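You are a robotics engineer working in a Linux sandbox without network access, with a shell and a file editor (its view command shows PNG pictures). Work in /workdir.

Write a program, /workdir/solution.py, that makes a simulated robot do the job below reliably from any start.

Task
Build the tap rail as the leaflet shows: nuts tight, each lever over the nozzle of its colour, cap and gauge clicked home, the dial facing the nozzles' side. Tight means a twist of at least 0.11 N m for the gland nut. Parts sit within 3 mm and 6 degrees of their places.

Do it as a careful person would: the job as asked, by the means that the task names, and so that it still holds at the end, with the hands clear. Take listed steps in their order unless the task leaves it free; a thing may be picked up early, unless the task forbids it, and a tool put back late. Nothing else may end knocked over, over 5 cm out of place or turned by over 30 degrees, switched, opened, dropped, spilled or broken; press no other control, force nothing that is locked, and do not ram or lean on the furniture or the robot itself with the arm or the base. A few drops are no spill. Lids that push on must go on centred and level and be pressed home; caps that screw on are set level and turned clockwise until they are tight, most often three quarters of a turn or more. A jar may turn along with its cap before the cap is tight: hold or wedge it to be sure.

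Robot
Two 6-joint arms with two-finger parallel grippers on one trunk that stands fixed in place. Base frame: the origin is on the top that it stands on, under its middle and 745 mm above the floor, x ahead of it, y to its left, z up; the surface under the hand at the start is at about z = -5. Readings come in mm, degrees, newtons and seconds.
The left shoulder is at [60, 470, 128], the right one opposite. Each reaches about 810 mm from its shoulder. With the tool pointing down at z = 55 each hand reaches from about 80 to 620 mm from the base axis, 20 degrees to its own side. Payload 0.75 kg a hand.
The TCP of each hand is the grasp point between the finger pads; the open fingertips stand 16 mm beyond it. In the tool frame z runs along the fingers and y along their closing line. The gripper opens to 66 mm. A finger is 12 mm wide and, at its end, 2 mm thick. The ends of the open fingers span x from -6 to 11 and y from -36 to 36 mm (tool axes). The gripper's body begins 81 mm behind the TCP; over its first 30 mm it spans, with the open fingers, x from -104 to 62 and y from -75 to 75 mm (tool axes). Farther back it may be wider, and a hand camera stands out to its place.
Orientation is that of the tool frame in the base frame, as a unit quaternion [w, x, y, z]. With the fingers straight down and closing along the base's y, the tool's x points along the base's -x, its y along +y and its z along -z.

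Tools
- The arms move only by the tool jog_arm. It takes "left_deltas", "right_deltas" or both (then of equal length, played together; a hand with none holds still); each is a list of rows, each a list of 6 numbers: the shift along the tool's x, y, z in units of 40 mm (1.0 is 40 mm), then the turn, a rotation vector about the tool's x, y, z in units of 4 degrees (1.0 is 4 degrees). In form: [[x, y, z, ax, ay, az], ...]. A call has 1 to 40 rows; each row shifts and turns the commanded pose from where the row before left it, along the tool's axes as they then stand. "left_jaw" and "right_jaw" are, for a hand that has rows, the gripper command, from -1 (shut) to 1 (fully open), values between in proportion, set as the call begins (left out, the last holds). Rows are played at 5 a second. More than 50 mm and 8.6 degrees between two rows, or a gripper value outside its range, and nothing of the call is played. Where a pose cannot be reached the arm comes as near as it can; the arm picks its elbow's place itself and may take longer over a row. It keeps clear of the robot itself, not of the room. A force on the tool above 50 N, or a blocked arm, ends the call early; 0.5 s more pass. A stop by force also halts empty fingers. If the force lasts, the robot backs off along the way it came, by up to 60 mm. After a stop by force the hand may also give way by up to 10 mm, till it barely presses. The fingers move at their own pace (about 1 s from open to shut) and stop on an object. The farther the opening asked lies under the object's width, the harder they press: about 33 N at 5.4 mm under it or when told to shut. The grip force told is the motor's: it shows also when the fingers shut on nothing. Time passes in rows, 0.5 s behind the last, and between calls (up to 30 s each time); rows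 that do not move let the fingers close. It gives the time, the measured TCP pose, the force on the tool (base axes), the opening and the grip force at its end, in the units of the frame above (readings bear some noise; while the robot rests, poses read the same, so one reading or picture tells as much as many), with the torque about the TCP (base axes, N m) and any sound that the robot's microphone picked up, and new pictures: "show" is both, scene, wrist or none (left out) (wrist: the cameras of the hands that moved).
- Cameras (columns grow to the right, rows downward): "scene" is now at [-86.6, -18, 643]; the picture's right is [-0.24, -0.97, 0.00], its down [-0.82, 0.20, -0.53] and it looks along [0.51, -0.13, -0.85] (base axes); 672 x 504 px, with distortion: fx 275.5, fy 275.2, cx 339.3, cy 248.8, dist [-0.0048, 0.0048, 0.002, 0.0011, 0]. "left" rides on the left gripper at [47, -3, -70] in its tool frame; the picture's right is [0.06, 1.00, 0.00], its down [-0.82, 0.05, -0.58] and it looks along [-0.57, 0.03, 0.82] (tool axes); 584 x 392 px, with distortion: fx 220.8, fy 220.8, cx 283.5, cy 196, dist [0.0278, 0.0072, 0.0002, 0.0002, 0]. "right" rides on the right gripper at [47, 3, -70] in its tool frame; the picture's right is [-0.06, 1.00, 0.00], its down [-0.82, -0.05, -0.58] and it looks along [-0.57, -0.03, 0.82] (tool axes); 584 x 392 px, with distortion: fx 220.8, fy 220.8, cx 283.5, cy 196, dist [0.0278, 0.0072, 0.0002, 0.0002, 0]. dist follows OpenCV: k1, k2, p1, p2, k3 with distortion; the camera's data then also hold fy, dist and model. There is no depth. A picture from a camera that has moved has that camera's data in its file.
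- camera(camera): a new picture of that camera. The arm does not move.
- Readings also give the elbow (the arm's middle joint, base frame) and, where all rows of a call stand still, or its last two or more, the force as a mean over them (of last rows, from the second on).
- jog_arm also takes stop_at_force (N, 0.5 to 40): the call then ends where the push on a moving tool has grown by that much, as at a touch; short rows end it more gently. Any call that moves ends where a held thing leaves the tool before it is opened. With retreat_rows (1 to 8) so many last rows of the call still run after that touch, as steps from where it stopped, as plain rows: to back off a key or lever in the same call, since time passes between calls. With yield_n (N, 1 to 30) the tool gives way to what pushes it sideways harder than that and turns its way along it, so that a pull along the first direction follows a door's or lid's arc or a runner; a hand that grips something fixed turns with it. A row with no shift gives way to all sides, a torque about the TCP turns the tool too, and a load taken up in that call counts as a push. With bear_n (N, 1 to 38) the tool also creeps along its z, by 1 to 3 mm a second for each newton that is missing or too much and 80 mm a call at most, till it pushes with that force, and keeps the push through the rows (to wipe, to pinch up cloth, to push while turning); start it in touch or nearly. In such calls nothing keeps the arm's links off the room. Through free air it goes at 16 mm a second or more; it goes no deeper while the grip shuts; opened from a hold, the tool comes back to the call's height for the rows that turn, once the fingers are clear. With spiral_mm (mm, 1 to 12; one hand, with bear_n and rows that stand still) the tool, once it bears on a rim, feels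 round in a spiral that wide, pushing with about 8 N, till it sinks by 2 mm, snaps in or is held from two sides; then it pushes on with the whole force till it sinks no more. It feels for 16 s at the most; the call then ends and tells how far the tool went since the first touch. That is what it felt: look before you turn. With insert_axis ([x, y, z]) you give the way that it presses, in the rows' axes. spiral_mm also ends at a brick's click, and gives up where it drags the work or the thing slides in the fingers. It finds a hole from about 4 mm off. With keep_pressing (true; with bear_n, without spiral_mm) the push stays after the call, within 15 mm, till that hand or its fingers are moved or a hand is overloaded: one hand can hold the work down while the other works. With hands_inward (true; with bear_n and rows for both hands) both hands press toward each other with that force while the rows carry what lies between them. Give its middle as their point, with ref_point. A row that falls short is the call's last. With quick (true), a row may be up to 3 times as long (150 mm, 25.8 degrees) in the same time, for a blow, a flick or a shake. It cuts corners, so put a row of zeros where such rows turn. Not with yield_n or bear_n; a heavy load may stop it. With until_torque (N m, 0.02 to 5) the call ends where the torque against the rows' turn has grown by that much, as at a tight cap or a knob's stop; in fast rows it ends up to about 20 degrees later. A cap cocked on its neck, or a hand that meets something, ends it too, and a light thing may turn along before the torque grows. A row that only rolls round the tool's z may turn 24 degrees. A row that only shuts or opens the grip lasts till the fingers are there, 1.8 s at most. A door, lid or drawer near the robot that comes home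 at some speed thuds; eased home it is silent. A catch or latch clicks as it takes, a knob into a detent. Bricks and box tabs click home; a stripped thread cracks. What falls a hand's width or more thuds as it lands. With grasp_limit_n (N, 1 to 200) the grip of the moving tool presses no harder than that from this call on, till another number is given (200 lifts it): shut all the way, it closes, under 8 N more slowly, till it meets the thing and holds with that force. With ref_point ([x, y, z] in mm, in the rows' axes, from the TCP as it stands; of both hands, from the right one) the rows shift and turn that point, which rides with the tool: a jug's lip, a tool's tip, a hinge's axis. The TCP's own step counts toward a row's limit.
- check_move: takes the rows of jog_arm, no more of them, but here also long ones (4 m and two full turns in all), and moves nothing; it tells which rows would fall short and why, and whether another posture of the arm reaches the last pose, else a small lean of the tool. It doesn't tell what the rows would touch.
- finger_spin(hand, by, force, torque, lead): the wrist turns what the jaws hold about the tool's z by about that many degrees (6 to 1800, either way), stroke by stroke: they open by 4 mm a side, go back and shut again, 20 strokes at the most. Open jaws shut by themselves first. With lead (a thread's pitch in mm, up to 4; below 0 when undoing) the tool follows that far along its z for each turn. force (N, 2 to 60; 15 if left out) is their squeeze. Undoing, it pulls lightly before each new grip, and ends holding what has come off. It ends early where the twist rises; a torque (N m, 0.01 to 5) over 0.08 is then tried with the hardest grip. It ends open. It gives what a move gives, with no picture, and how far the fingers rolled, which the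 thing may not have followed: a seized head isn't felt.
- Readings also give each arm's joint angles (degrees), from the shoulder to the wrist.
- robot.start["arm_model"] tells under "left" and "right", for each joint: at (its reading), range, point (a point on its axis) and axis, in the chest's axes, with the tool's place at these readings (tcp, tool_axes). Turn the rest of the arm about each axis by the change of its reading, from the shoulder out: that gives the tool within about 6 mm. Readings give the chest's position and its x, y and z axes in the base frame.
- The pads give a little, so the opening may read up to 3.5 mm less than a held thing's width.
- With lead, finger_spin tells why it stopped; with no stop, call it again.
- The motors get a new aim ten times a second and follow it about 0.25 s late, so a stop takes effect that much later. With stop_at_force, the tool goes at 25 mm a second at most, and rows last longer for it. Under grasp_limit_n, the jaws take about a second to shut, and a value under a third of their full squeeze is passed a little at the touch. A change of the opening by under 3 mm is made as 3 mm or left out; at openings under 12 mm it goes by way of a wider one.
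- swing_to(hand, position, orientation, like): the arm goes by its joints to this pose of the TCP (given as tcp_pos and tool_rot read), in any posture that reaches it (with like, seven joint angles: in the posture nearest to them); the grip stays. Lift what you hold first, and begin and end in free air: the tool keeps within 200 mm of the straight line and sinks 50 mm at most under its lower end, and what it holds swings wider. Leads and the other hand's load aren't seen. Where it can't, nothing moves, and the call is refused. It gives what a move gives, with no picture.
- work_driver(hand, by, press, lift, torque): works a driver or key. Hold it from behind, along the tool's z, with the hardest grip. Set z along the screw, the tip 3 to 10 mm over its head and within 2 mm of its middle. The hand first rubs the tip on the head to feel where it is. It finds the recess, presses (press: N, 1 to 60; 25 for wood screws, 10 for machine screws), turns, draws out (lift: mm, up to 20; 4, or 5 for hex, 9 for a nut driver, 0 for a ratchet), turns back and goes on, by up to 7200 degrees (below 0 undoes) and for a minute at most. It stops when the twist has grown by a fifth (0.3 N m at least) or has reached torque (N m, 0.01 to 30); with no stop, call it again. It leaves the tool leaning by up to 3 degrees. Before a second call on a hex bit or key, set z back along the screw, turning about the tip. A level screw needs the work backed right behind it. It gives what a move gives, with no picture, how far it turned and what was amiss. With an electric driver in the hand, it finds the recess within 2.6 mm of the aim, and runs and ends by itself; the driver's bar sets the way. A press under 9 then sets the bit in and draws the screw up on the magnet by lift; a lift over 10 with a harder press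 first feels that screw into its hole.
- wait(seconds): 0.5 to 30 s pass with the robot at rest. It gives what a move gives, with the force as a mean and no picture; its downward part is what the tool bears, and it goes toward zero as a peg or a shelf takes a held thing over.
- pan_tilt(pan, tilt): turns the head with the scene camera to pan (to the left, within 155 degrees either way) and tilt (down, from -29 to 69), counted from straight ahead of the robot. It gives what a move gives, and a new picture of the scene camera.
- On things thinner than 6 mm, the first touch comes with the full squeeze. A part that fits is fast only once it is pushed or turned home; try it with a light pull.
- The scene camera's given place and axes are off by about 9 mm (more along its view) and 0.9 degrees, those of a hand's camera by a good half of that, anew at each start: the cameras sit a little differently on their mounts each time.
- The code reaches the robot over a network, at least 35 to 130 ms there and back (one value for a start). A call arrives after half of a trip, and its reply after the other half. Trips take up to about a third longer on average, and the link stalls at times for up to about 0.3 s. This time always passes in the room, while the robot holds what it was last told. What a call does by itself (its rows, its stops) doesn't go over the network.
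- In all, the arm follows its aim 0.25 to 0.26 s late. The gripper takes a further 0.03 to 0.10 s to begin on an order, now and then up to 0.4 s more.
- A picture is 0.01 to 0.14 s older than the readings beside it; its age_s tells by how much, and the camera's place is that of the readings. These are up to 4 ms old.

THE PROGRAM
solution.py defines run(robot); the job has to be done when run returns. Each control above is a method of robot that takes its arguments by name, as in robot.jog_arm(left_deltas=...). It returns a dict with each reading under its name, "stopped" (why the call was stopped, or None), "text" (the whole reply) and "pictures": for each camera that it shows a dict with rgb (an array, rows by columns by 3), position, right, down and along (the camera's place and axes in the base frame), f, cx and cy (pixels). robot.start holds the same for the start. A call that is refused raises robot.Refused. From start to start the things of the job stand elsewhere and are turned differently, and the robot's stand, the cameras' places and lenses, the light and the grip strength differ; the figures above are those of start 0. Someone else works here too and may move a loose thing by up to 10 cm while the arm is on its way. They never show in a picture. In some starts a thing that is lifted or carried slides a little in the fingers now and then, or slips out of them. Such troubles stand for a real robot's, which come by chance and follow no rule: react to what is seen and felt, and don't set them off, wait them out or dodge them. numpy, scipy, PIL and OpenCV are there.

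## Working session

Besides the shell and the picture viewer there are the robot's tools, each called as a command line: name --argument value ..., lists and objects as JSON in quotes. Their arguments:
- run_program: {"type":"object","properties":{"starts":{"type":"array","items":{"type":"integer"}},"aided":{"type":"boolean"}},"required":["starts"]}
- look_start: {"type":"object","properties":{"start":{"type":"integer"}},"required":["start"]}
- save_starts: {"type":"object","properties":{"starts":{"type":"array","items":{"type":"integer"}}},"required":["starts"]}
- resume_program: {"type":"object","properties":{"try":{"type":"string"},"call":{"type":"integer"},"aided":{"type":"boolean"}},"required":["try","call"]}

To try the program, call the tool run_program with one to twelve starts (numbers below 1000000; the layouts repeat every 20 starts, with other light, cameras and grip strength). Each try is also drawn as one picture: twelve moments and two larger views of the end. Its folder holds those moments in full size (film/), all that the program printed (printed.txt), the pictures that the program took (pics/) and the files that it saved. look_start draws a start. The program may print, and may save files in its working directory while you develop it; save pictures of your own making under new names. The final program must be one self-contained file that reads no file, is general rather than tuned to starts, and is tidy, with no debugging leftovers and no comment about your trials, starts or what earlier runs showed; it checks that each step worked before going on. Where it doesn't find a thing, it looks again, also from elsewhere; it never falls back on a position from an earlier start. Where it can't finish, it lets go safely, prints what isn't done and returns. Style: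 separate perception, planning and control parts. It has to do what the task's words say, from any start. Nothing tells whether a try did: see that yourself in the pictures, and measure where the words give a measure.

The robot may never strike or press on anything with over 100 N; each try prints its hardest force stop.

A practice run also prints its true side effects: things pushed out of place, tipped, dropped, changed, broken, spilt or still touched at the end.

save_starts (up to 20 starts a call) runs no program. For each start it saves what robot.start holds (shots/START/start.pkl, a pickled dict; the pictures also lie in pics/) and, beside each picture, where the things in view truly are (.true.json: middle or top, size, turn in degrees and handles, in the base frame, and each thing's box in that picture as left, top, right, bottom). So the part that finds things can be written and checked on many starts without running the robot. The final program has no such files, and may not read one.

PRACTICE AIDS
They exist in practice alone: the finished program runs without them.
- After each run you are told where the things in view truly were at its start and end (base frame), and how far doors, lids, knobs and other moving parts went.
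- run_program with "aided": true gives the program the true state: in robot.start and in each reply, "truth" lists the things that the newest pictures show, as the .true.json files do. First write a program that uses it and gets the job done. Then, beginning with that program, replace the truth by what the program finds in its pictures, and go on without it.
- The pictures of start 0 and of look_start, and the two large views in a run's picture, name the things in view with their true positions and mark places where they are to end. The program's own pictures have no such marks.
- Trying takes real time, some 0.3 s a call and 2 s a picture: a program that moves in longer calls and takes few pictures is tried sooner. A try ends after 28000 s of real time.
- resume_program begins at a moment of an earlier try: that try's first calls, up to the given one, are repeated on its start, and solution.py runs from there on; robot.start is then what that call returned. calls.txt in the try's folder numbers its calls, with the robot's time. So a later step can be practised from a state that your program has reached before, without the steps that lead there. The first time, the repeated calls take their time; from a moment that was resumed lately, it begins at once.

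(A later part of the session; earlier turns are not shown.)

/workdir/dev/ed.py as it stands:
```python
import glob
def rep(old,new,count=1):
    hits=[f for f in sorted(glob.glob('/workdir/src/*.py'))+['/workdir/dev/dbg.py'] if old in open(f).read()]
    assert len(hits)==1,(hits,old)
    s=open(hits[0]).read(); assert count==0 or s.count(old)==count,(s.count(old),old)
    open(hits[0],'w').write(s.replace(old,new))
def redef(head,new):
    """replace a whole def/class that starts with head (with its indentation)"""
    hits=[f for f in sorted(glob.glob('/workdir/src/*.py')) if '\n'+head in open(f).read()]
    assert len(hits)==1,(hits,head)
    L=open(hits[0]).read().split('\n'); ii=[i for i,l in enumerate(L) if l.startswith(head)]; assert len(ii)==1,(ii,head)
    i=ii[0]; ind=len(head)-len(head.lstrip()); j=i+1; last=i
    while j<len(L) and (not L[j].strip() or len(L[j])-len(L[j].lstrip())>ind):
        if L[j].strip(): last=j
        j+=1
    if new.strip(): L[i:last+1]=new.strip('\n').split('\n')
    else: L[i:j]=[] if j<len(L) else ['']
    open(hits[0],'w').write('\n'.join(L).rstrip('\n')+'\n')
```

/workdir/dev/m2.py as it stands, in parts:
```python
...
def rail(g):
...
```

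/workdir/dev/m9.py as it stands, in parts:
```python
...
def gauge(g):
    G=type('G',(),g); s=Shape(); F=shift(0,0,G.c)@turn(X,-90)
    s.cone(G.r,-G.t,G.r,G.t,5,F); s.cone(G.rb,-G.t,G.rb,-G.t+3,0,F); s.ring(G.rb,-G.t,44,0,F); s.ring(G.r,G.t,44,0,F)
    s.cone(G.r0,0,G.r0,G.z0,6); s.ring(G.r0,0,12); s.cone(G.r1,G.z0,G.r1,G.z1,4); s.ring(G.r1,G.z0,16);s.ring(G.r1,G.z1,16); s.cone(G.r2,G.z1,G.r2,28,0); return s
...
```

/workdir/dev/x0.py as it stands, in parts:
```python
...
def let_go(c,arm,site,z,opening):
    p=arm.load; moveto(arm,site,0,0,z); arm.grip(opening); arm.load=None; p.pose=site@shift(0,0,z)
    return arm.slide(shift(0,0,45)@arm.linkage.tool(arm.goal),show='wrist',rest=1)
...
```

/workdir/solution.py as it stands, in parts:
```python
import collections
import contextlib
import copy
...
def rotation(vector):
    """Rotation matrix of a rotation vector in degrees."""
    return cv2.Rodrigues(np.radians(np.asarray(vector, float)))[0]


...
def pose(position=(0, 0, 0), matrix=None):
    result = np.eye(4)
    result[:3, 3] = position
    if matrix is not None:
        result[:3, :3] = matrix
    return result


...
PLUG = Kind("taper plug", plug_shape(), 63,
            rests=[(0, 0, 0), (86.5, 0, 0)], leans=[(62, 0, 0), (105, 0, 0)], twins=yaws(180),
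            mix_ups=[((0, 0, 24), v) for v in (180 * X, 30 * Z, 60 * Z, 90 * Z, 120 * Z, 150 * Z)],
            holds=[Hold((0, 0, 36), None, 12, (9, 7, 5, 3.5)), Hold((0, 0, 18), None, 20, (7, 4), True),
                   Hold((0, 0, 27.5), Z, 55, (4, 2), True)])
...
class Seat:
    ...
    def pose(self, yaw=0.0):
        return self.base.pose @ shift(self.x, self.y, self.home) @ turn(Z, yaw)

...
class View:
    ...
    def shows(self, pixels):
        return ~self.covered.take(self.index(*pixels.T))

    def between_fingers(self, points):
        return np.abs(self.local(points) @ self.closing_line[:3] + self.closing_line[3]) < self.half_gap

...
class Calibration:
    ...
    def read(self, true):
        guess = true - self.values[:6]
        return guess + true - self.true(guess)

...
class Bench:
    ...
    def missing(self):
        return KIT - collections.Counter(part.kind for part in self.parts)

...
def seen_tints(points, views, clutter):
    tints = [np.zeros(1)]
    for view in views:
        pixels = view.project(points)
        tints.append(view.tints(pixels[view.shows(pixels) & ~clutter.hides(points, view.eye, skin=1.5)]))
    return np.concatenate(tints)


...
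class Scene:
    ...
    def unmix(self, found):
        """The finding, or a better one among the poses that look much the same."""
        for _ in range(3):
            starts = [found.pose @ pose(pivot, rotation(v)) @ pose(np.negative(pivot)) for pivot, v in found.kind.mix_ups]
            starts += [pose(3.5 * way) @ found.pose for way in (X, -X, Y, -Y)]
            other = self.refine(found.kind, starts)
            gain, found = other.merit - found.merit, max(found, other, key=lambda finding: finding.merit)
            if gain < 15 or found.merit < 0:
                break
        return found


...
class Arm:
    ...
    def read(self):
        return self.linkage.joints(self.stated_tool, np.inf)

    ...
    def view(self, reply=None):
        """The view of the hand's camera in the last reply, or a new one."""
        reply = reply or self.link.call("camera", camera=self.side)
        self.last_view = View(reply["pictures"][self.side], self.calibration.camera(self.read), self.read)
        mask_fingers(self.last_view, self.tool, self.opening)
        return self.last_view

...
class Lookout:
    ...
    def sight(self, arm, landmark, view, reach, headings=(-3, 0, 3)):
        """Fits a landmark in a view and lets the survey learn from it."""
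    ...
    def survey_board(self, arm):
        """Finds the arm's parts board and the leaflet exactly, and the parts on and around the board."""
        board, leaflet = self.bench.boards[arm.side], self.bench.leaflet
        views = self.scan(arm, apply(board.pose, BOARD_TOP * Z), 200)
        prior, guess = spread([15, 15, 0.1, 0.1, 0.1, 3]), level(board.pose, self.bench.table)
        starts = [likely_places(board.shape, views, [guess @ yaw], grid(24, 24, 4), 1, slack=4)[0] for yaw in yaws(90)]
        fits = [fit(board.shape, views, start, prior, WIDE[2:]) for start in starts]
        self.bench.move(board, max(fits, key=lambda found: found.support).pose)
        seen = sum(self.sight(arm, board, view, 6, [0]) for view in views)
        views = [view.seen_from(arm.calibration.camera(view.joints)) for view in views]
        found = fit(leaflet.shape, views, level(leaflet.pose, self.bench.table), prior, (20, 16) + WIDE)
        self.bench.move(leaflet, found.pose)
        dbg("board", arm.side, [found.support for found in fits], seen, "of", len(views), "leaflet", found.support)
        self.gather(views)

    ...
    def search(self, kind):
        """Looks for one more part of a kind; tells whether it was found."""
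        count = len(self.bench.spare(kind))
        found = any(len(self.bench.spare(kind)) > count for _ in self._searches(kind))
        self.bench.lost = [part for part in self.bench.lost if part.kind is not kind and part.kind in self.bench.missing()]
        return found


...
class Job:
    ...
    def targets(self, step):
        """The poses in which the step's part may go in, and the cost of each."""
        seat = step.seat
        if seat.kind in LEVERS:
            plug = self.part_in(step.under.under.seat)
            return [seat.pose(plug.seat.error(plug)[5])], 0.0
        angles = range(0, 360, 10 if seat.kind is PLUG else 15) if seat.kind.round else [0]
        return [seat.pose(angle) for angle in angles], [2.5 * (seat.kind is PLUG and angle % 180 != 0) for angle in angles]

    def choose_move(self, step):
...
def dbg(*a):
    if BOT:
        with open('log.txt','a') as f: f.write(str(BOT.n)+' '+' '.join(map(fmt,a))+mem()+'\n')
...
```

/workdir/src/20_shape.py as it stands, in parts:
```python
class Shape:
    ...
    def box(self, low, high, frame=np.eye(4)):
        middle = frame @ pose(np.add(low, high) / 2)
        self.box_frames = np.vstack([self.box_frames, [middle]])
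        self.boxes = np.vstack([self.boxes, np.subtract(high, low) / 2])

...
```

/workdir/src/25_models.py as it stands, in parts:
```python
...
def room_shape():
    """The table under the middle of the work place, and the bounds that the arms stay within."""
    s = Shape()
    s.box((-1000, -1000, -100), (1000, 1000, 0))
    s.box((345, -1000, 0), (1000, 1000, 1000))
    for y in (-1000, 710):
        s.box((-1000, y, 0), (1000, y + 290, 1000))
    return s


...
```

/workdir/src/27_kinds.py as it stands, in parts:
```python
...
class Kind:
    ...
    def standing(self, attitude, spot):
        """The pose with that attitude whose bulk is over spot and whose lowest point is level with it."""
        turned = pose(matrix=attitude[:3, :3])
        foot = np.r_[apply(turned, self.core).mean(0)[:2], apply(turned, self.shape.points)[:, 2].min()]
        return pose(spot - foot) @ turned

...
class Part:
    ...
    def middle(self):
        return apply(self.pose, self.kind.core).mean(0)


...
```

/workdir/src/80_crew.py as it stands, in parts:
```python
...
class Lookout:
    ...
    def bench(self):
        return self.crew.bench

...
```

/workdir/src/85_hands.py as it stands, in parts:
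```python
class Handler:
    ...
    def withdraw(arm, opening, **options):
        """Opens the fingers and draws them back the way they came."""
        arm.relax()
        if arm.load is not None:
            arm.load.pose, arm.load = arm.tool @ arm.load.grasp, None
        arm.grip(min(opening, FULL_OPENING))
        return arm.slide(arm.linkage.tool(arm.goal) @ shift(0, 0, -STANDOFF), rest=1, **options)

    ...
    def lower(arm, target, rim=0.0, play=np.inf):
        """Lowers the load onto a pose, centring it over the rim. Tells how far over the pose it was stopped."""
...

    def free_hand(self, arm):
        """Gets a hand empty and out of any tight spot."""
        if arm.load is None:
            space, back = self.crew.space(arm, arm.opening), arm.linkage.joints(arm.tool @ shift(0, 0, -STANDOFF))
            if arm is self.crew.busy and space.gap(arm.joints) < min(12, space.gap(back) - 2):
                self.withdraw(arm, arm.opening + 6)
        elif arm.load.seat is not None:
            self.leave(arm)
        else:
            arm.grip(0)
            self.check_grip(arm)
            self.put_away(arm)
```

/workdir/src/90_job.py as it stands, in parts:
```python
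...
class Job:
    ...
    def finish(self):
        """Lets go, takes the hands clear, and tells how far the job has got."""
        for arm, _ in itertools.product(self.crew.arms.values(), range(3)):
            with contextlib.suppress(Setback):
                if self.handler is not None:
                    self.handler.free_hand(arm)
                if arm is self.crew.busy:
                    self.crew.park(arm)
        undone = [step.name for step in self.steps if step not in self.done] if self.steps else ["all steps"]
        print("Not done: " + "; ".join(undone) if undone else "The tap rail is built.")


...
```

View /workdir/runs/038_start158/film.png

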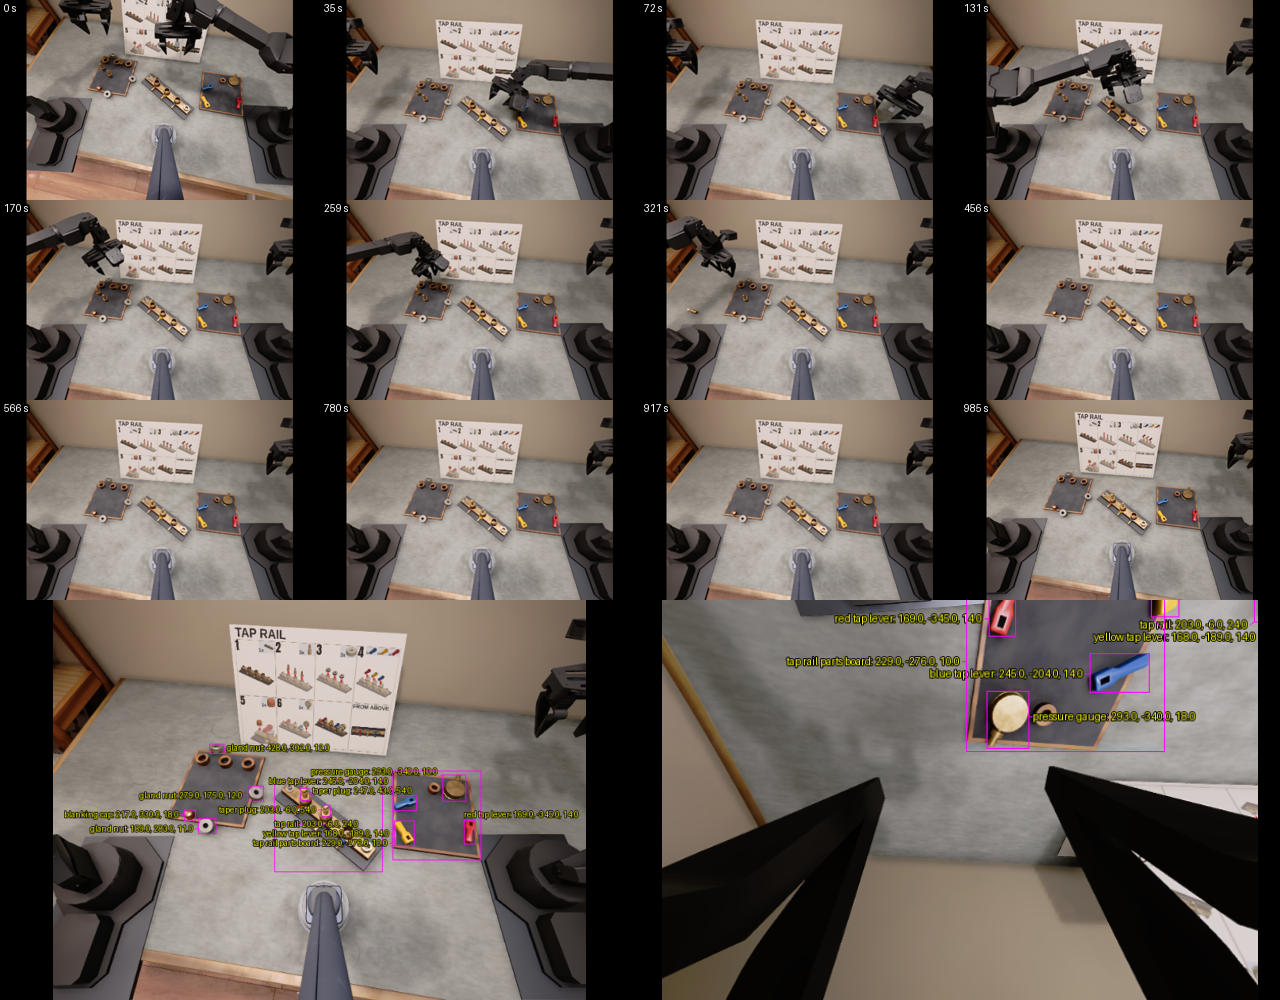

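```bash
cd /workdir/dev && cat > e1.py <<'E'
from ed import *
rep('''    for y in (-1000, 710):
        s.box((-1000, y, 0), (1000, y + 290, 1000))''','''    for y in (-1000, 735):
        s.box((-1000, y, 0), (1000, y + 290, 1000))''')
rep('''    def free_hand(self, arm):
''','''    def let_go(self, arm):
        """Lowers the load right where it is till something bears it, and lets go of it."""
        part = arm.load
        part.pose = arm.tool @ part.grasp
        self.lower(arm, part.kind.standing(part.pose, np.r_[part.middle[:2], self.bench.table]))
        self.withdraw(arm, part.hold.width + 10)

    def free_hand(self, arm):
''')
rep('''        for arm, _ in itertools.product(self.crew.arms.values(), range(3)):
            with contextlib.suppress(Setback):
                if self.handler is not None:''','''        for arm, attempt in itertools.product(self.crew.arms.values(), range(4)):
            with contextlib.suppress(Setback):
                if arm.load is not None and attempt >= 2:
                    self.handler.let_go(arm)
                if self.handler is not None:''')
E
PYTHONPATH=. python3 e1.py; cd ..; cat src/10_geometry.py src/20_shape.py; sed -n '1,/def robot_shape/p' src/25_models.py
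```

```text
# ----------------------------------------------------------------------------
# Geometry. Lengths are in mm, angles in degrees, poses are 4 x 4 matrices.
# ----------------------------------------------------------------------------

X, Y, Z = np.eye(3)


def unit(v):
    v = np.asarray(v, float)
    return v / np.maximum(np.linalg.norm(v, axis=-1, keepdims=True), 1e-12)


def rotation(vector):
    """Rotation matrix of a rotation vector in degrees."""
    return cv2.Rodrigues(np.radians(np.asarray(vector, float)))[0]


def rotation_vector(matrix):
    return Rotation.from_matrix(matrix[:3, :3]).as_rotvec(degrees=True)


def pose(position=(0, 0, 0), matrix=None):
    result = np.eye(4)
    result[:3, 3] = position
    if matrix is not None:
        result[:3, :3] = matrix
    return result


def shift(x, y, z):
    return pose((x, y, z))


def turn(axis, angle):
    return pose(matrix=rotation(np.asarray(axis, float) * angle))


def inverse(p):
    return np.linalg.inv(p)


def apply(p, points):
    return np.asarray(points, float) @ p[:3, :3].T + p[:3, 3]


def nudge(p, step):
    """The pose shifted by step[:3] and turned about its own origin by step[3:]."""
    return pose(p[:3, 3] + step[:3], rotation(step[3:]) @ p[:3, :3])


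def difference(p, reference):
    """The step that nudges reference onto p."""
    return np.r_[p[:3, 3] - reference[:3, 3], rotation_vector(p[:3, :3] @ reference[:3, :3].T)]


def angle_between(a, b):
    return math.degrees(math.acos(float(np.clip(unit(a) @ unit(b), -1, 1))))


def alignment(a, b):
    """The smallest rotation that takes direction a to direction b."""
    axis = np.cross(a, b)
    if np.linalg.norm(axis) < 1e-9:
        axis = np.cross(a, X if abs(unit(a)[0]) < 0.9 else Y)
    return rotation(unit(axis) * angle_between(a, b))


def heading(direction):
    return math.degrees(math.atan2(direction[1], direction[0]))


def wrap(angle, period=360.0):
    return (angle + period / 2) % period - period / 2


def distance(a, b):
    return float(np.linalg.norm(np.asarray(a, float) - np.asarray(b, float)))


def level(p, z=0.0):
    """The upright pose at height z with the same place and heading."""
    return pose((*p[:2, 3], z), rotation(Z * heading(p[:3, 0])))


class Shape:
    """A rigid thing made of frusta and boxes, with the edges that a camera sees of it.

    An edge is a row of points, each with its step along the edge and a polarity:
    1 where the left of the edge, seen from outside, is the darker side, 0 where
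    that isn't known.
    """

    BATCH = 1500

    def __init__(self):
        self.points, self.steps = np.zeros((0, 3)), np.zeros((0, 3))
        self.polarity = np.zeros(0)
        self.cone_frames, self.cones = np.zeros((0, 4, 4)), np.zeros((0, 5))
        self.box_frames, self.boxes = np.zeros((0, 4, 4)), np.zeros((0, 3))

    def edge(self, points, steps, polarity=0):
        self.points = np.vstack([self.points, points])
        self.steps = np.vstack([self.steps, steps])
        self.polarity = np.r_[self.polarity, np.broadcast_to(polarity, len(points))]

    def line(self, a, b, count, polarity=0):
        a, step = np.array(a, float), np.subtract(b, a) / count
        self.edge(a + np.outer(np.arange(count) + 0.5, step), np.tile(step, (count, 1)), polarity)

    def loop(self, corners, counts, polarity=0):
        for a, b, count in zip(corners, np.roll(corners, -1, axis=0), itertools.cycle(counts)):
            if count:
                self.line(a, b, count, polarity)

    def rectangle(self, low, high, z, counts, polarity=0):
        (x0, y0), (x1, y1) = low, high
        self.loop([(x0, y0, z), (x1, y0, z), (x1, y1, z), (x0, y1, z)], counts, polarity)

    def ring(self, radius, z, count, polarity=0, frame=np.eye(4)):
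        t = (np.arange(count) + 0.5) * 2 * np.pi / count
        points = np.c_[radius * np.cos(t), radius * np.sin(t), np.full(count, z)]
        steps = np.c_[-np.sin(t), np.cos(t), 0 * t] * 2 * np.pi * radius / count
        self.edge(apply(frame, points), steps @ frame[:3, :3].T, polarity)

    def cone(self, r0, z0, r1, z1, count=0, frame=np.eye(4)):
        """A frustum about the frame's z, with count points on each side of its silhouette."""
        self.cone_frames = np.vstack([self.cone_frames, [frame]])
        self.cones = np.vstack([self.cones, [r0, z0, r1, z1, count]])

    def box(self, low, high, frame=np.eye(4)):
        middle = frame @ pose(np.add(low, high) / 2)
        self.box_frames = np.vstack([self.box_frames, [middle]])
        self.boxes = np.vstack([self.boxes, np.subtract(high, low) / 2])

    def add(self, other, frame=np.eye(4), edges=True):
        if edges:
            self.edge(apply(frame, other.points), other.steps @ frame[:3, :3].T, other.polarity)
        self.cone_frames = np.vstack([self.cone_frames, frame @ other.cone_frames])
        self.cones = np.vstack([self.cones, other.cones * [1, 1, 1, 1, edges]])
        self.box_frames = np.vstack([self.box_frames, frame @ other.box_frames])
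        self.boxes = np.vstack([self.boxes, other.boxes])
        return self

    def near(self, point, reach):
        """The solids and edges that come within reach of a point."""
        close, result = np.linalg.norm(self.points - point, axis=1) < reach, Shape()
        result.edge(self.points[close], self.steps[close], self.polarity[close])
        close = self._distances(point)[:, 0] < reach
        boxes, cones = close[:len(self.boxes)], close[len(self.boxes):]
        result.box_frames, result.boxes = self.box_frames[boxes], self.boxes[boxes]
        result.cone_frames, result.cones = self.cone_frames[cones], self.cones[cones]
        return result

    def outline(self, eye):
        """Points, steps and polarities of all edges and silhouettes, hidden or not."""
        points, steps = [self.points], [self.steps]
        for frame, (r0, z0, r1, z1, count) in zip(self.cone_frames, self.cones):
            if not count:
                continue
            e = (eye - frame[:3, 3]) @ frame[:3, :3]
            at_eye = r0 + (r1 - r0) * (e[2] - z0) / (z1 - z0)
            spread = math.acos(max(-1, min(1, at_eye / max(math.hypot(e[0], e[1]), 1e-6))))
            for angle in math.atan2(e[1], e[0]) + np.array([spread, -spread]):
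                out = np.array([math.cos(angle), math.sin(angle), 0])
                step = ((r1 - r0) * out + (z1 - z0) * Z) / count
                row = r0 * out + z0 * Z + np.outer(np.arange(count) + 0.5, step)
                points.append(apply(frame, row))
                steps.append(np.tile(frame[:3, :3] @ step, (int(count), 1)))
        points = np.vstack(points)
        polarity = np.r_[self.polarity, np.zeros(len(points) - len(self.polarity))]
        return points, np.vstack(steps), polarity

    @staticmethod
    def _local(frames, points):
        """The points' x, y and z in each of the frames."""
        axes = frames[:, :3, :3].transpose(2, 0, 1)
        return axes @ np.reshape(points, (-1, 3)).T - (axes * frames[:, :3, 3]).sum(2, keepdims=True)

    def hides(self, points, eye, skin=0.25):
        """Which points the solids, less their skin, hide from the eye."""
        if len(points) > self.BATCH:
            return np.concatenate([self.hides(half, eye, skin) for half in np.array_split(points, 2)])
        p = self._local(self.box_frames, np.vstack([points, eye]))
        p, d = p[..., :-1], p[..., -1:] - p[..., :-1] + 1e-9
        half = self.boxes.T[..., None] - skin
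        a, b = (-half - p) / d, (half - p) / d
        hidden = (np.minimum(a, b).max(0, initial=0) < np.maximum(a, b).min(0, initial=1)).any(0)

        p = self._local(self.cone_frames, np.vstack([points, eye]))
        p, d = p[..., :-1], p[..., -1:] - p[..., :-1] + 1e-9
        r0, z0, r1, z1 = self.cones.T[:4, :, None]
        a, b = (z0 + skin - p[2]) / d[2], (z1 - skin - p[2]) / d[2]
        enter, leave = np.maximum(np.minimum(a, b), 0), np.minimum(np.maximum(a, b), 1)
        slope = (r1 - r0) / (z1 - z0)
        radius, growth = r0 - skin + slope * (p[2] - z0), slope * d[2]
        a = d[0] ** 2 + d[1] ** 2 - growth ** 2 + 1e-9
        b = p[0] * d[0] + p[1] * d[1] - radius * growth
        c = p[0] ** 2 + p[1] ** 2 - radius ** 2
        t = np.array([enter, np.minimum(np.maximum(-b / a, enter), leave), leave])
        return hidden | (((a * t + 2 * b) * t + c < 0).any(0) & (enter < leave) & (z1 - z0 > 2 * skin)).any(0)

    def _distances(self, points):
        q = np.abs(self._local(self.box_frames, points)) - self.boxes.T[..., None]
        boxes = np.sqrt((np.maximum(q, 0) ** 2).sum(0)) + np.minimum(q.max(0), 0)
        x, y, z = self._local(self.cone_frames, points)
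        r0, z0, r1, z1 = self.cones.T[:4, :, None]
        radius = r0 + (r1 - r0) * ((z - z0) / (z1 - z0)).clip(0, 1)
        q = np.array([np.maximum(z0 - z, z - z1), np.sqrt(x * x + y * y) - radius])
        return np.vstack([boxes, np.sqrt((np.maximum(q, 0) ** 2).sum(0)) + np.minimum(q.max(0), 0)])

    def clearance(self, points):
        """Distance of each point from the nearest solid, below zero inside it."""
        if len(points) > self.BATCH:
            return np.concatenate([self.clearance(half) for half in np.array_split(points, 2)])
        return self._distances(points).min(0, initial=1e3)


# ----------------------------------------------------------------------------
# The things of the job. The rail's frame has x from the spigot to the socket,
# the nozzles toward -y, and its origin under the middle of the plate.
# ----------------------------------------------------------------------------

BOSSES = (-66.0, 0.0, 66.0)
SPIGOT, SOCKET = -120.0, 120.0
BAR_TOP, BOSS_TOP, SPIGOT_TOP, SOCKET_TOP = 28.1, 54.0, 45.0, 44.6
BOARD_TOP, DIAL_HEIGHT = 10.0, 51.5
THREAD_PITCH, NUT_DOWN, TIGHT = 1.0, 46.0, 0.27

# The holder rings on each parts board: x, y, outer and inner radius, and top.
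HOLDERS = {"left": [(x, 70.6, 17.6, 10.3, 26.0) for x in (-65.4, 0, 65.4)], "right": [(0, 60.5, 14.1, 7.0, 25.0)]}


def rail_shape():
    s = Shape()
    s.box((-145.3, -38.3, 0), (145.3, 38.3, 7.2))
    s.rectangle((-145.3, -38.3), (145.3, 38.3), 7.2, [24, 8])
    s.box((-137.3, -14.9, 7.2), (137.3, 14.9, BAR_TOP))
    s.rectangle((-137.3, -14.9), (137.3, 14.9), BAR_TOP, [48, 8])
    for x in BOSSES:
        boss, nozzle = shift(x, 0, 0), shift(x, 0, 19.5) @ turn(X, 90)
        s.cone(15, BAR_TOP, 15, 46.2, 3, boss)
        s.cone(12.6, 46.2, 12.6, BOSS_TOP, 2, boss)
        s.ring(15, BAR_TOP, 20, 0, boss)
        s.ring(15, 46.2, 16, 0, boss)
        s.ring(12.6, BOSS_TOP, 20, 0, boss)
        s.ring(10.75, BOSS_TOP, 28, 1, boss)
        s.cone(8.1, 14.9, 8.1, 21, 1, nozzle)
        s.ring(8.1, 21, 10, 0, nozzle)
        s.cone(4.5, 21, 4.5, 39.2, 5, nozzle)
    s.cone(4.5, 14.9, 4.5, 39.2, 5, shift(-100, 0, 19.5) @ turn(X, -90))
    spigot, socket = shift(SPIGOT, 0, 0), shift(SOCKET, 0, 0)
    s.cone(10, BAR_TOP, 10, 33, 1, spigot)
    s.cone(6, 33, 6, SPIGOT_TOP, 3, spigot)
    s.ring(10, 33, 20, 0, spigot)
    s.ring(3.2, SPIGOT_TOP, 12, 1, spigot)
    s.cone(11, BAR_TOP, 11, SOCKET_TOP, 4, socket)
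    s.ring(11, BAR_TOP, 20, 0, socket)
    s.ring(11, SOCKET_TOP, 20, 0, socket)
    s.ring(6.9, SOCKET_TOP, 18, 1, socket)
    return s


def board_shape(holders):
    """A parts board with its wooden border and its holder rings."""
    s = Shape()
    s.box((-100, -110, 0), (100, 110, BOARD_TOP))
    s.rectangle((-99.7, -109.7), (99.7, 109.7), BOARD_TOP, [24])
    s.rectangle((-93.6, -103.6), (93.6, 103.6), BOARD_TOP, [24], 1)
    for x, y, outer, inner, top in holders:
        s.cone(outer, BOARD_TOP, outer, top, 0, shift(x, y, 0))
        s.ring(outer, top, 24, 0, shift(x, y, 0))
        s.ring(inner, top, 16, 1, shift(x, y, 0))
    return s


def leaflet_shape():
    """The leaflet: a sheet that leans back from its front edge, and the stand behind it."""
    s, lean = Shape(), turn(X, -27)
    s.box((-210, 0, 0), (210, 85, 297), lean)
    s.box((-210, 90, 0), (210, 193, 170))
    s.loop(apply(lean, [(-210, 0, 0), (210, 0, 0), (210, 0, 297), (-210, 0, 297)]), [30, 20], -1)
    return s


def robot_shape():
```

```bash
cd /workdir; cat src/40_view.py src/45_survey.py; cat dev/names.py; grep -n "dbg" src/*.py | cut -c1-110; awk 'length>120{print FILENAME": "FNR": "length}' src/*.py
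```

```text
# ----------------------------------------------------------------------------
# Perception: pictures, and the fitting of a shape's edges to them.
# ----------------------------------------------------------------------------

def stated_camera_pose(picture):
    u, _, vt = np.linalg.svd(np.c_[picture["right"], picture["down"], picture["along"]])
    return pose(picture["position"], u @ vt)


class View:
    """A picture with its lens, the camera's pose, the arm's read joints and a mask of what the fingers cover."""

    def __init__(self, picture, camera_pose=None, joints=None):
        self.pose, self.joints = stated_camera_pose(picture) if camera_pose is None else camera_pose, joints
        self.focal = np.array([picture["f"], picture.get("fy", picture["f"])], float)
        self.centre = np.array([picture["cx"], picture["cy"]], float)
        self.distortion = np.array(picture.get("dist", np.zeros(5)), float)
        self.rgb = np.asarray(picture["rgb"])
        self.size = np.array(self.rgb.shape[1::-1])
        self.covered = np.ones(self.rgb.shape[:2], bool)
        self.covered[2:-2, 2:-2] = False
        self.image = cv2.GaussianBlur(self.rgb.astype(np.float32), (0, 0), 0.6)
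        steps = np.linalg.norm(np.diff(self.image[:self.size[1] // 3:3], axis=1), axis=2)
        self.noise = max(float(np.median(steps)), 1.0)
        colours = self.image[:self.size[1] // 2:4, ::4].reshape(-1, 3) + 1
        colours = colours[colours.min(1) >= min(35, np.median(colours.min(1)))]
        self.grey = np.median(colours / colours.mean(1, keepdims=True), axis=0)
        self.edge_maps, self.closing_line, self.half_gap = {}, np.zeros(4), 0.0

    def seen_from(self, camera_pose):
        other = copy.copy(self)
        other.pose = camera_pose
        return other

    @property
    def eye(self):
        return self.pose[:3, 3]

    def edges(self, tolerance):
        if tolerance not in self.edge_maps:
            self.edge_maps[tolerance] = EdgeMap(self, tolerance)
        return self.edge_maps[tolerance]

    def sharpness(self, points):
        """1 for points near enough to make out a part, 0 for those too far away."""
        return np.clip((420 - np.linalg.norm(points - self.eye, axis=1)) / 100, 0, 1)

    def local(self, points):
        return (points - self.eye) @ self.pose[:3, :3]

    def through_lens(self, x, y, z):
        """The column and row at which a point in the camera's frame appears."""
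        depth = np.maximum(z, 0.4 * np.maximum(np.abs(x), np.abs(y)) + 1e-3)
        x, y = x / depth, y / depth
        (k1, k2, p1, p2, k3), (fx, fy), (cx, cy) = self.distortion.tolist(), self.focal.tolist(), self.centre.tolist()
        r = x * x + y * y
        gain = np.maximum(1 + r * (k1 + r * (k2 + r * k3)), 0.6) + 2 * (p1 * y + p2 * x)
        return (x * gain + p2 * r) * fx + cx, (y * gain + p1 * r) * fy + cy

    def project(self, points):
        return np.array(self.through_lens(*self.local(points).T)).T

    def on_plane(self, pixels, z):
        """Where the rays through these pixels meet the level plane at height z."""
        lens = np.array([[self.focal[0], 0, self.centre[0]], [0, self.focal[1], self.centre[1]], Z])
        flat = cv2.undistortPoints(np.array(pixels, float).reshape(-1, 1, 2), lens, self.distortion)
        rays = np.c_[flat.reshape(-1, 2), np.ones(len(flat))] @ self.pose[:3, :3].T
        return self.eye + rays * ((z - self.eye[2]) / np.minimum(rays[:, 2], -1e-3))[:, None]

    def index(self, columns, rows):
        """The number of the nearest pixel, counted row by row."""
        width, height = self.size.tolist()
        return (rows + 0.5).clip(0, height - 1).astype(np.int32) * width + (columns + 0.5).clip(0, width - 1).astype(np.int32)

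    def shows(self, pixels):
        return ~self.covered.take(self.index(*pixels.T))

    def between_fingers(self, points):
        return np.abs(self.local(points) @ self.closing_line[:3] + self.closing_line[3]) < self.half_gap

    def sample(self, pixels):
        return cv2.remap(self.image, pixels.astype(np.float32), None, cv2.INTER_LINEAR, borderMode=cv2.BORDER_REPLICATE)

    def tints(self, pixels):
        """The colours at these pixels against the table's grey, as complex numbers whose angle is the hue."""
        columns, rows = np.rint(pixels).astype(int).T
        red, green, blue = np.log(self.image[rows, columns] / self.grey + 12).T
        return red - green + 1j * (green - blue)

    def grain(self, colours):
        """How much such colours change from pixel to pixel by noise and by the texture of things."""
        return np.hypot(self.noise, 0.008 * colours.sum(-1))

    def crests(self):
        """For each pixel the contrast of an edge through it, and its doubled direction as a complex number."""
        dx, dy = (cv2.Sobel(self.image, cv2.CV_32F, *d) / 8 for d in ((1, 0), (0, 1)))
        doubled = (dx * dx - dy * dy).sum(2) + 2j * (dx * dy).sum(2)
        size = np.sqrt(np.abs(doubled)).astype(np.float32)
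        crest = size > 0.6 * cv2.dilate(size, np.ones((3, 3), np.uint8))
        return size / self.grain(self.image) * crest * ~self.covered, doubled / (np.abs(doubled) + 1e-6)

    def nearest_edges(self, pixels, normals, polarity, reach):
        """Offset along each normal to the likeliest edge within reach, and trust in it (0..1)."""
        offsets = np.arange(-math.ceil(reach * 2) - 2, math.ceil(reach * 2) + 3) * 0.5
        tangents = normals[:, ::-1] * [-1, 1]
        line = pixels[:, None] + offsets[:, None] * normals[:, None]
        left, middle, right = (self.sample(line + k * tangents[:, None]) for k in (-1, 0, 1))
        profile = (left + middle + right) / 3
        change = profile[:, 2:] - profile[:, :-2]
        across = np.linalg.norm(change, axis=2)
        along = np.linalg.norm(right - left, axis=2)[:, 2:-2] / 2
        before, peak, after = across[:, :-2], across[:, 1:-1], across[:, 2:]
        offsets = offsets[2:-2]
        valid = (peak >= before) & (peak > after) & (change.sum(2)[:, 1:-1] * polarity[:, None] >= 0)
        trust = valid * np.clip((peak / self.grain(profile[:, 2:-2]) - 1.5) / 3.5, 0, 1)
        trust *= np.clip(2 - 3 * along / (peak + 1e-6), 0, 1)
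        merit = trust * peak ** 0.4 * np.exp(-(offsets / reach) ** 2)
        best = np.arange(len(pixels)), merit.argmax(1)
        curve = np.minimum(before[best] - 2 * peak[best] + after[best], -1e-6)
        return offsets[best[1]] + 0.25 * (before[best] - after[best]) / curve * valid[best], trust[best]


Edges = collections.namedtuple("Edges", "pixels jacobian offset trust length")
Fit = collections.namedtuple("Fit", "pose support length information")

WIDE = (12, 9, 7, 5, 3.5, 2.5, 2, 1.5)
NEAR = (6, 4, 3, 2, 1.5)


def visible_outline(shape, place, view, clutter=None):
    """The shape's edge points that the view should show: place, pixel, normal, length, polarity."""
    eye = apply(inverse(place), view.eye)
    points, steps, polarity = shape.outline(eye)
    world = apply(place, points)
    pixels = view.project(world)
    keep = np.flatnonzero(view.shows(pixels) | view.between_fingers(world) & (np.abs(2 * pixels / view.size - 1) < 0.98).all(1))
    keep = keep[~shape.hides(points[keep], eye)] if len(keep) else keep
    if clutter is not None and len(keep):
        keep = keep[~clutter.hides(world[keep], view.eye, skin=1.5)]
    step = (view.project(apply(place, points[keep] + 0.1 * steps[keep])) - pixels[keep]) * 10
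    normals = unit(step)[:, ::-1] * [-1, 1]
    return world[keep], pixels[keep], normals, np.linalg.norm(step, axis=1), polarity[keep]


def match_edges(shape, place, view, reach, clutter=None):
    world, pixels, normals, length, polarity = visible_outline(shape, place, view, clutter)
    if not len(world):
        return Edges(pixels, np.zeros((0, 6)), length, length, length)
    offset, trust = view.nearest_edges(pixels, normals, polarity, reach)
    p = view.local(world)
    flat = normals * view.focal / p[:, 2:]
    by_shift = np.c_[flat, -(flat * p[:, :2]).sum(1) / p[:, 2]] @ view.pose[:3, :3].T
    by_turn = np.radians(np.cross(world - place[:3, 3], by_shift))
    return Edges(pixels, np.c_[by_shift, by_turn], offset, trust, np.minimum(length, 5.0))


def spread(sigmas, frame=np.eye(4)):
    """Information matrix of a pose known to these sigmas (3 shifts, 3 turns) along a frame's axes."""
    axes = np.kron(np.eye(2), frame[:3, :3])
    return axes @ np.diag(1 / np.square(np.array(sigmas, float))) @ axes.T


def fit(shape, views, start, prior, reaches=NEAR, clutter=None, anchor=None):
    """Moves the shape from start till its edges lie on those in the views.

    prior is the information with which the shape is held at anchor (start if left out).
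    The support is the share of the visible outline that then has an edge under it.
    """
    place, anchor = start, start if anchor is None else anchor
    for reach in reaches:
        parts = [match_edges(shape, place, view, reach, clutter) for view in views]
        edges = Edges(*(np.concatenate(column) for column in zip(*parts)))
        pull, step = prior @ difference(place, anchor), np.zeros(6)
        scale = 0.3 * reach
        for _ in range(4):
            miss = edges.offset - edges.jacobian @ step
            weight = edges.trust * edges.length / 8 / (scale ** 2 + miss ** 2)
            information = edges.jacobian.T @ (weight[:, None] * edges.jacobian)
            step = np.linalg.solve(information + prior, edges.jacobian.T @ (weight * edges.offset) - pull)
        place = nudge(place, step)
    agree = edges.trust * np.clip(2 - 1.6 * np.abs(edges.offset - edges.jacobian @ step), 0, 1)
    length = edges.length.sum()
    return Fit(place, float(agree @ edges.length / max(length, 1.0)), float(length), information)


def anchored(view, known):
    """The view with its camera's pose corrected by the known things that it shows."""
    seen = Shape().add(known, inverse(view.pose))
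    found = fit(seen, [view], view.pose, spread([1.5, 1.5, 1.5, 0.4, 0.4, 0.4]))
    return view.seen_from(view.pose @ inverse(found.pose) @ view.pose)


def mask_fingers(view, tool, opening):
    """Marks what the fingers may cover in a hand's view."""
    mask = np.zeros(view.covered.shape, np.uint8)
    for side in (1, -1):
        outer, front, back, inner = view.project(apply(tool, finger_corners(opening, side)))
        below = back + (inner - back) * 4
        beside = outer + (side * 2000, -60)
        polygon = [outer, front, back, below, (beside[0], below[1]), beside]
        cv2.fillPoly(mask, [np.rint(polygon).astype(np.int32)], 1)
    view.covered |= cv2.dilate(mask, np.ones((7, 7), np.uint8)) > 0
    view.closing_line, view.half_gap = (inverse(tool) @ view.pose)[1], opening / 2 + 0.5


class EdgeMap:
    """For each of eight directions, how surely an edge runs that way near each pixel."""

    def __init__(self, view, tolerance):
        contrast, direction = view.crests()
        strength = np.clip((contrast - 1.2) / 3, 0, 1)
        disc = cv2.getStructuringElement(cv2.MORPH_ELLIPSE, (2 * tolerance + 1,) * 2)
        layers = []
        for k in range(8):
            agree = np.cos(np.angle(direction) - k * np.pi / 4).clip(0) ** 3
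            layer = cv2.dilate((strength * agree).astype(np.float32), disc)
            layers.append(cv2.GaussianBlur(layer, (0, 0), 0.4 + 0.5 * tolerance))
        layers = np.array(layers)
        self.percents = np.rint(100 * (layers - 0.5 * layers.mean(0)) * ~view.covered).astype(np.int8)

    def sweep(self, view, shape, place, shifts, most=150):
        """For the shape at each of these shifts from place: edge found, and outline in view (px)."""
        eye = apply(inverse(place), view.eye)
        points, steps, _ = shape.outline(eye)
        keep = np.flatnonzero(~shape.hides(points, eye))
        stride = math.ceil(len(keep) / most)
        points, steps = apply(place, points[keep[::stride]]), steps[keep[::stride]] @ place[:3, :3].T
        step = view.project(points + steps / 2) - view.project(points - steps / 2)
        layer = np.rint(np.arctan2(step[:, 0], -step[:, 1]) * 8 / np.pi).astype(int) % 8
        x, y, z = (view.local(points).T.astype(np.float32)[:, None]
                   + (shifts @ view.pose[:3, :3]).T.astype(np.float32)[..., None])
        index = view.index(*view.through_lens(x, y, z))
        weight = np.minimum(np.linalg.norm(step, axis=1), 6.0) * stride
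        return self.percents.take(index + layer * view.covered.size) @ weight / 100, ~view.covered.take(index) @ weight


def grid(half_x, half_y, step):
    """Level shifts that cover a rectangle."""
    xs, ys = (np.arange(-(half // step), half // step + 1) * step for half in (half_x, half_y))
    return np.array([(x, y, 0.0) for x in xs for y in ys])


def likely_places(shape, views, places, shifts, count, slack=1.8, apart=8.0):
    """The best poses among all the places under all the shifts, by the edges that they explain."""
    maps = [view.edges(round(np.clip(slack * view.focal[0] / distance(view.eye, places[0][:3, 3]), 1, 3)))
            for view in views]
    found = []
    for place in places:
        edge, outline = np.sum([m.sweep(view, shape, place, shifts) for m, view in zip(maps, views)], axis=0)
        score = edge / (outline + 0.25 * outline.max() + 1)
        for _ in range(min(count, 3)):
            best = score.argmax()
            found.append((score[best], pose(shifts[best]) @ place))
            score[np.linalg.norm(shifts - shifts[best], axis=1) < apart] = -1
    chosen = []
    for _, place in sorted(found, key=lambda item: -item[0]):
        if all(np.abs(difference(place, other)).max() > apart for other in chosen):
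            chosen.append(place)
            if len(chosen) == count:
                break
    return chosen


def carry(lever):
    """Maps a shift and turn at one point to those at the point that lies lever away."""
    result = np.eye(6)
    result[:3, 3:] = np.radians(np.cross(np.eye(3), lever)).T
    return result


class Calibration:
    """How an arm's true joints and its camera's true mount differ from the stated ones."""

    DOUBT = np.r_[[2.0] * 6, 0.6, 0.6, 0.3, 7.0, 5.0, 7.0, 0.6, 0.6, 0.6]
    YIELDING = [1, 2, 4]

    def __init__(self, linkage, stated_mount):
        self.linkage, self.stated_mount = linkage, stated_mount
        self.values = np.zeros(len(self.DOUBT))

    @property
    def mount(self):
        return nudge(self.stated_mount, self.values[9:])

    def joint_errors(self, joints):
        """Each joint's error for each unit of the first nine values: its offset and its sag."""
        return np.c_[np.eye(6), np.diag(self.linkage.sag(joints))[:, self.YIELDING]]

    def true(self, read):
        return read + self.joint_errors(read) @ self.values[:9]

    def read(self, true):
        guess = true - self.values[:6]
        return guess + true - self.true(guess)

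    def camera(self, read):
        return self.linkage.tool(self.true(read)) @ self.mount


class Landmark:
    """Something large that stands level on the table."""

    DOUBT = np.array([25.0, 25.0, 10.0, 4.0])

    def __init__(self, shape, place):
        self.shape, self.pose, self.guess = shape, place, place


Sighting = collections.namedtuple("Sighting", "calibration joints landmark seen weight")


class Survey:
    """Finds the arms' calibrations and the landmarks' poses that best explain all sightings."""

    def __init__(self, calibrations):
        self.calibrations, self.landmarks, self.sightings = list(calibrations), [], []

    def add(self, calibration, joints, landmark, view, found):
        """Takes in the fit of a landmark, or of the hand's own fingers if landmark is None."""
        floor = [0.3, 0.2, 0.7, 0.3, 0.3, 0.3] if landmark is None else [0.15] * 3 + [0.08] * 3
        covariance = np.linalg.inv(found.information + 1e-6 * np.eye(6)) + np.diag(floor) ** 2
        axes = np.kron(np.eye(2), view.pose[:3, :3])
        weight = axes.T @ np.linalg.inv(covariance) @ axes
        if landmark is not None and landmark not in self.landmarks:
            self.landmarks.append(landmark)
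        self.sightings.append(Sighting(calibration, joints, landmark, inverse(view.pose) @ found.pose, weight))
        for _ in range(4):
            self._improve()

    def _columns(self, item):
        if isinstance(item, Calibration):
            return 15 * self.calibrations.index(item) + np.arange(15)
        first = 15 * len(self.calibrations) + 1 + 3 * self.landmarks.index(item)
        return np.array([first, first + 1, 15 * len(self.calibrations), first + 2])

    def _linearise(self, sighting, size):
        """A sighting's error, its derivatives by all unknowns, and its weight."""
        calibration, slope = sighting.calibration, np.zeros((6, size))
        columns, tool, target = self._columns(calibration), np.eye(4), np.eye(4)
        if sighting.landmark is not None:
            joints = calibration.true(sighting.joints)
            tool, target = calibration.linkage.tool(joints), sighting.landmark.pose
            slope[:, columns[:9]] = (carry(target[:3, 3] - tool[:3, 3]) @ calibration.linkage.jacobian(joints)
                                     @ calibration.joint_errors(sighting.joints))
            slope[:, self._columns(sighting.landmark)] = -np.eye(6)[:, [0, 1, 2, 5]]
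        camera = tool @ calibration.mount
        slope[:, columns[9:]] = carry(target[:3, 3] - camera[:3, 3]) @ np.kron(np.eye(2), tool[:3, :3])
        axes = np.kron(np.eye(2), camera[:3, :3])
        return difference(camera @ sighting.seen, target), slope, axes @ sighting.weight @ axes.T

    def _improve(self):
        size = 15 * len(self.calibrations) + 1 + 3 * len(self.landmarks)
        normal, pull = np.eye(size) * 1e-6, np.zeros(size)
        priors = [(c, c.values, c.DOUBT) for c in self.calibrations]
        priors += [(m, difference(m.pose, m.guess)[[0, 1, 2, 5]], m.DOUBT) for m in self.landmarks]
        for item, off, doubt in priors:
            columns = self._columns(item)
            normal[columns, columns] += doubt ** -2
            pull[columns] += off / doubt ** 2
        for sighting in self.sightings:
            error, slope, weight = self._linearise(sighting, size)
            weight = weight / math.sqrt(1 + error @ weight @ error / 12)
            normal += slope.T @ weight @ slope
            pull += slope.T @ weight @ error
        step = -np.linalg.solve(normal, pull)
        for calibration in self.calibrations:
            calibration.values = calibration.values + step[self._columns(calibration)]
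        for landmark in self.landmarks:
            x, y, z, yaw = step[self._columns(landmark)]
            landmark.pose = nudge(landmark.pose, np.array([x, y, z, 0, 0, yaw]))
            landmark.pose[2, 3] = self.landmarks[0].pose[2, 3]
import ast,builtins,sys,symtable
src=open('/workdir/solution.py').read(); t=symtable.symtable(src,'s','exec'); G={s.get_name() for s in t.get_symbols() if s.is_assigned() or s.is_imported() or s.is_namespace()}|set(dir(builtins))|{'JOB'}
def walk(t):
    for s in t.get_symbols():
        if s.is_global() and s.is_referenced() and s.get_name() not in G: print('undefined',s.get_name(),'in',t.get_name())
    for c in t.get_children(): walk(c)
walk(t)
tree=ast.parse(src); used={n.id for n in ast.walk(tree) if isinstance(n,ast.Name) and isinstance(n.ctx,ast.Load)}|{n.attr for n in ast.walk(tree) if isinstance(n,ast.Attribute) and isinstance(n.ctx,ast.Load)}
for n in ast.walk(tree):
    if isinstance(n,(ast.FunctionDef,ast.ClassDef)) and n.name not in used and not n.name.startswith(('__','persistent')) and n.name!='run': print('unused',n.name)
    if isinstance(n,ast.Attribute) and isinstance(n.ctx,ast.Store) and n.attr not in used: print('unused attr',n.attr)
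    if isinstance(n,ast.FunctionDef):
        ld={m.id for m in ast.walk(n) if isinstance(m,ast.Name) and isinstance(m.ctx,ast.Load)}
        st={m.id for m in ast.walk(n) if isinstance(m,ast.Name) and isinstance(m.ctx,ast.Store)}|{a.arg for a in n.args.args}
        if st-ld-{'_','self','s','JOB'}: print('unused local',n.name,st-ld-{'_','self'})
print('unused globals',{s.get_name() for s in t.get_symbols() if s.is_assigned() or s.is_imported()}-used-{'run'})
src/55_parts.py:150:    dbg("identify", spot, [(f.kind.name[:3], f.quality, round(f.merit)) for f in findings]
src/55_parts.py:268:    dbg("colours", [[likeness(t, kind.hue).mean() for kind in LEVERS] for t in tints])
src/80_crew.py:129:        dbg("calibrated", arm.side, len(views), arm.calibration.values)
src/80_crew.py:167:        dbg("board", arm.side, [found.support for found in fits], seen, "of", len(views), "
src/80_crew.py:187:        dbg_part("found", part, views[-1], found)
src/80_crew.py:199:                    dbg("gone", part.kind.name, found.quality)
src/80_crew.py:226:        dbg("check seat", seat.kind.name, [f.quality for f in findings])
src/80_crew.py:244:            dbg("landmark", [(found.support, difference(found.pose, landmark.pose)) for fou
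src/85_hands.py:25:        dbg_fit("base", shape, view, found, base.pose)
src/85_hands.py:41:        dbg_part("locate", part, true_view, found)
src/85_hands.py:54:            dbg_part("inspect", part, seen[-1], found)
src/85_hands.py:60:        dbg("sits", part.kind.name, part.seat.error(part))
src/85_hands.py:81:        dbg_arm("reached", arm)
src/85_hands.py:88:            dbg_arm("gripped", arm)
src/85_hands.py:116:        dbg_part("in hand", part, view, found)
src/85_hands.py:139:            dbg_step(arm, target, wanted)
src/85_hands.py:177:            dbg("hop", attempt, height)
src/85_hands.py:228:            dbg_arm(f"press {force}", arm)
src/85_hands.py:298:        dbg_arm("stroke", arm)
src/85_hands.py:303:                dbg_arm("stroke slow", arm)
src/85_hands.py:308:                dbg_arm("more", arm)
src/90_job.py:80:        dbg_move(part, move)
src/90_job.py:160:                dbg_setback()
src/90_job.py:176:                    dbg_checkpoint(self, step.name, False)
src/40_view.py: 75: 126
src/40_view.py: 138: 128
src/55_parts.py: 121: 122
src/80_crew.py: 272: 123
src/90_job.py: 60: 123
```

```bash
cd /workdir/dev && cat > e1.py <<'E'
from ed import *
rep('''        return (rows + 0.5).clip(0, height - 1).astype(np.int32) * width + (columns + 0.5).clip(0, width - 1).astype(np.int32)
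''','''        row, column = (rows + 0.5).clip(0, height - 1), (columns + 0.5).clip(0, width - 1)
        return row.astype(np.int32) * width + column.astype(np.int32)
''')
rep('''    keep = np.flatnonzero(view.shows(pixels) | view.between_fingers(world) & (np.abs(2 * pixels / view.size - 1) < 0.98).all(1))
''','''    inside = (np.abs(2 * pixels / view.size - 1) < 0.98).all(1)
    keep = np.flatnonzero(view.shows(pixels) | view.between_fingers(world) & inside)
''')
rep('''            starts = [found.pose @ pose(pivot, rotation(v)) @ pose(np.negative(pivot)) for pivot, v in found.kind.mix_ups]
''','''            starts = [found.pose @ pose(pivot, rotation(vector)) @ pose(np.negative(pivot))
                      for pivot, vector in found.kind.mix_ups]
''')
rep('''        self.bench.lost = [part for part in self.bench.lost if part.kind is not kind and part.kind in self.bench.missing()]
''','''        missing = self.bench.missing()
        self.bench.lost = [part for part in self.bench.lost if part.kind is not kind and part.kind in missing]
''')
rep('''        return [seat.pose(angle) for angle in angles], [2.5 * (seat.kind is PLUG and angle % 180 != 0) for angle in angles]
''','''        costs = [2.5 * (seat.kind is PLUG and angle % 180 != 0) for angle in angles]
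        return [seat.pose(angle) for angle in angles], costs
''')
rep('''        seen = sum(self.sight(arm, board, view, 6, [0]) for view in views)
''','''        for view in views:
            self.sight(arm, board, view, 6, [0])
''')
rep('''for found in fits], seen, "of", len(views)''','''for found in fits], len(views)''')
rep('''import collections
import contextlib''','''"""Builds the tap rail: plugs, gland nuts, levers, blanking cap and pressure gauge.

Perception fits edge models of the things to the cameras' pictures and calibrates the arms on the rail.
Planning chooses arms, grips, stops on the way and free paths. Control moves the soft arms, and looks
and feels how each step has gone.
"""

import collections
import contextlib''')
E
PYTHONPATH=. python3 e1.py; cat > final.sh <<'E'
#!/bin/sh
cd /workdir; cat src/*.py | grep -v '^ *dbg[a-z_]*(' > solution.py
python -c "import ast;ast.parse(open('/workdir/solution.py').read())" && wc -l solution.py; grep -c dbg solution.py; python dev/names.py; awk 'length>120{print FNR": "length}' solution.py
E
sh final.sh; head -24 ../solution.py; grep -n "^# [A-Z]" ../solution.py; grep -n "#" ../solution.py | grep -v "# ---" | wc -l
```

```text
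2682 solution.py
0
unused globals set()
"""Builds the tap rail: plugs, gland nuts, levers, blanking cap and pressure gauge.

Perception fits edge models of the things to the cameras' pictures and calibrates the arms on the rail.
Planning chooses arms, grips, stops on the way and free paths. Control moves the soft arms, and looks
and feels how each step has gone.
"""

import collections
import contextlib
import copy
import itertools
import math

import cv2
import numpy as np
from scipy.spatial import cKDTree
from scipy.spatial.transform import Rotation
# ----------------------------------------------------------------------------
# Geometry. Lengths are in mm, angles in degrees, poses are 4 x 4 matrices.
# ----------------------------------------------------------------------------

X, Y, Z = np.eye(3)


19:# Geometry. Lengths are in mm, angles in degrees, poses are 4 x 4 matrices.
236:# The things of the job. The rail's frame has x from the spigot to the socket,
246:# The holder rings on each parts board: x, y, outer and inner radius, and top.
398:# Where a part can be pinched: a closing line of None is any line across its axis. The depths say
515:# The robot: its joints, and the outline and bulk of its hands.
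618:# Perception: pictures, and the fitting of a shape's edges to them.
1397:# Planning: free ways for an arm, places to look from, and grasps.
1488:# A grip has the tool's poses in the part's frame at the depths that are possible, the best first.
1688:# Control: the arms, with their soft and sticky joints.
2481:# The job.
15
```

```bash
cd /workdir && printf '\n\n' >> src/00_head.py && sh dev/final.sh && sed -n '15,22p' solution.py && cp solution.py dev/final_v1.py
```

```text
2684 solution.py
0
unused globals set()
import numpy as np
from scipy.spatial import cKDTree
from scipy.spatial.transform import Rotation


# ----------------------------------------------------------------------------
# Geometry. Lengths are in mm, angles in degrees, poses are 4 x 4 matrices.
# ----------------------------------------------------------------------------
```

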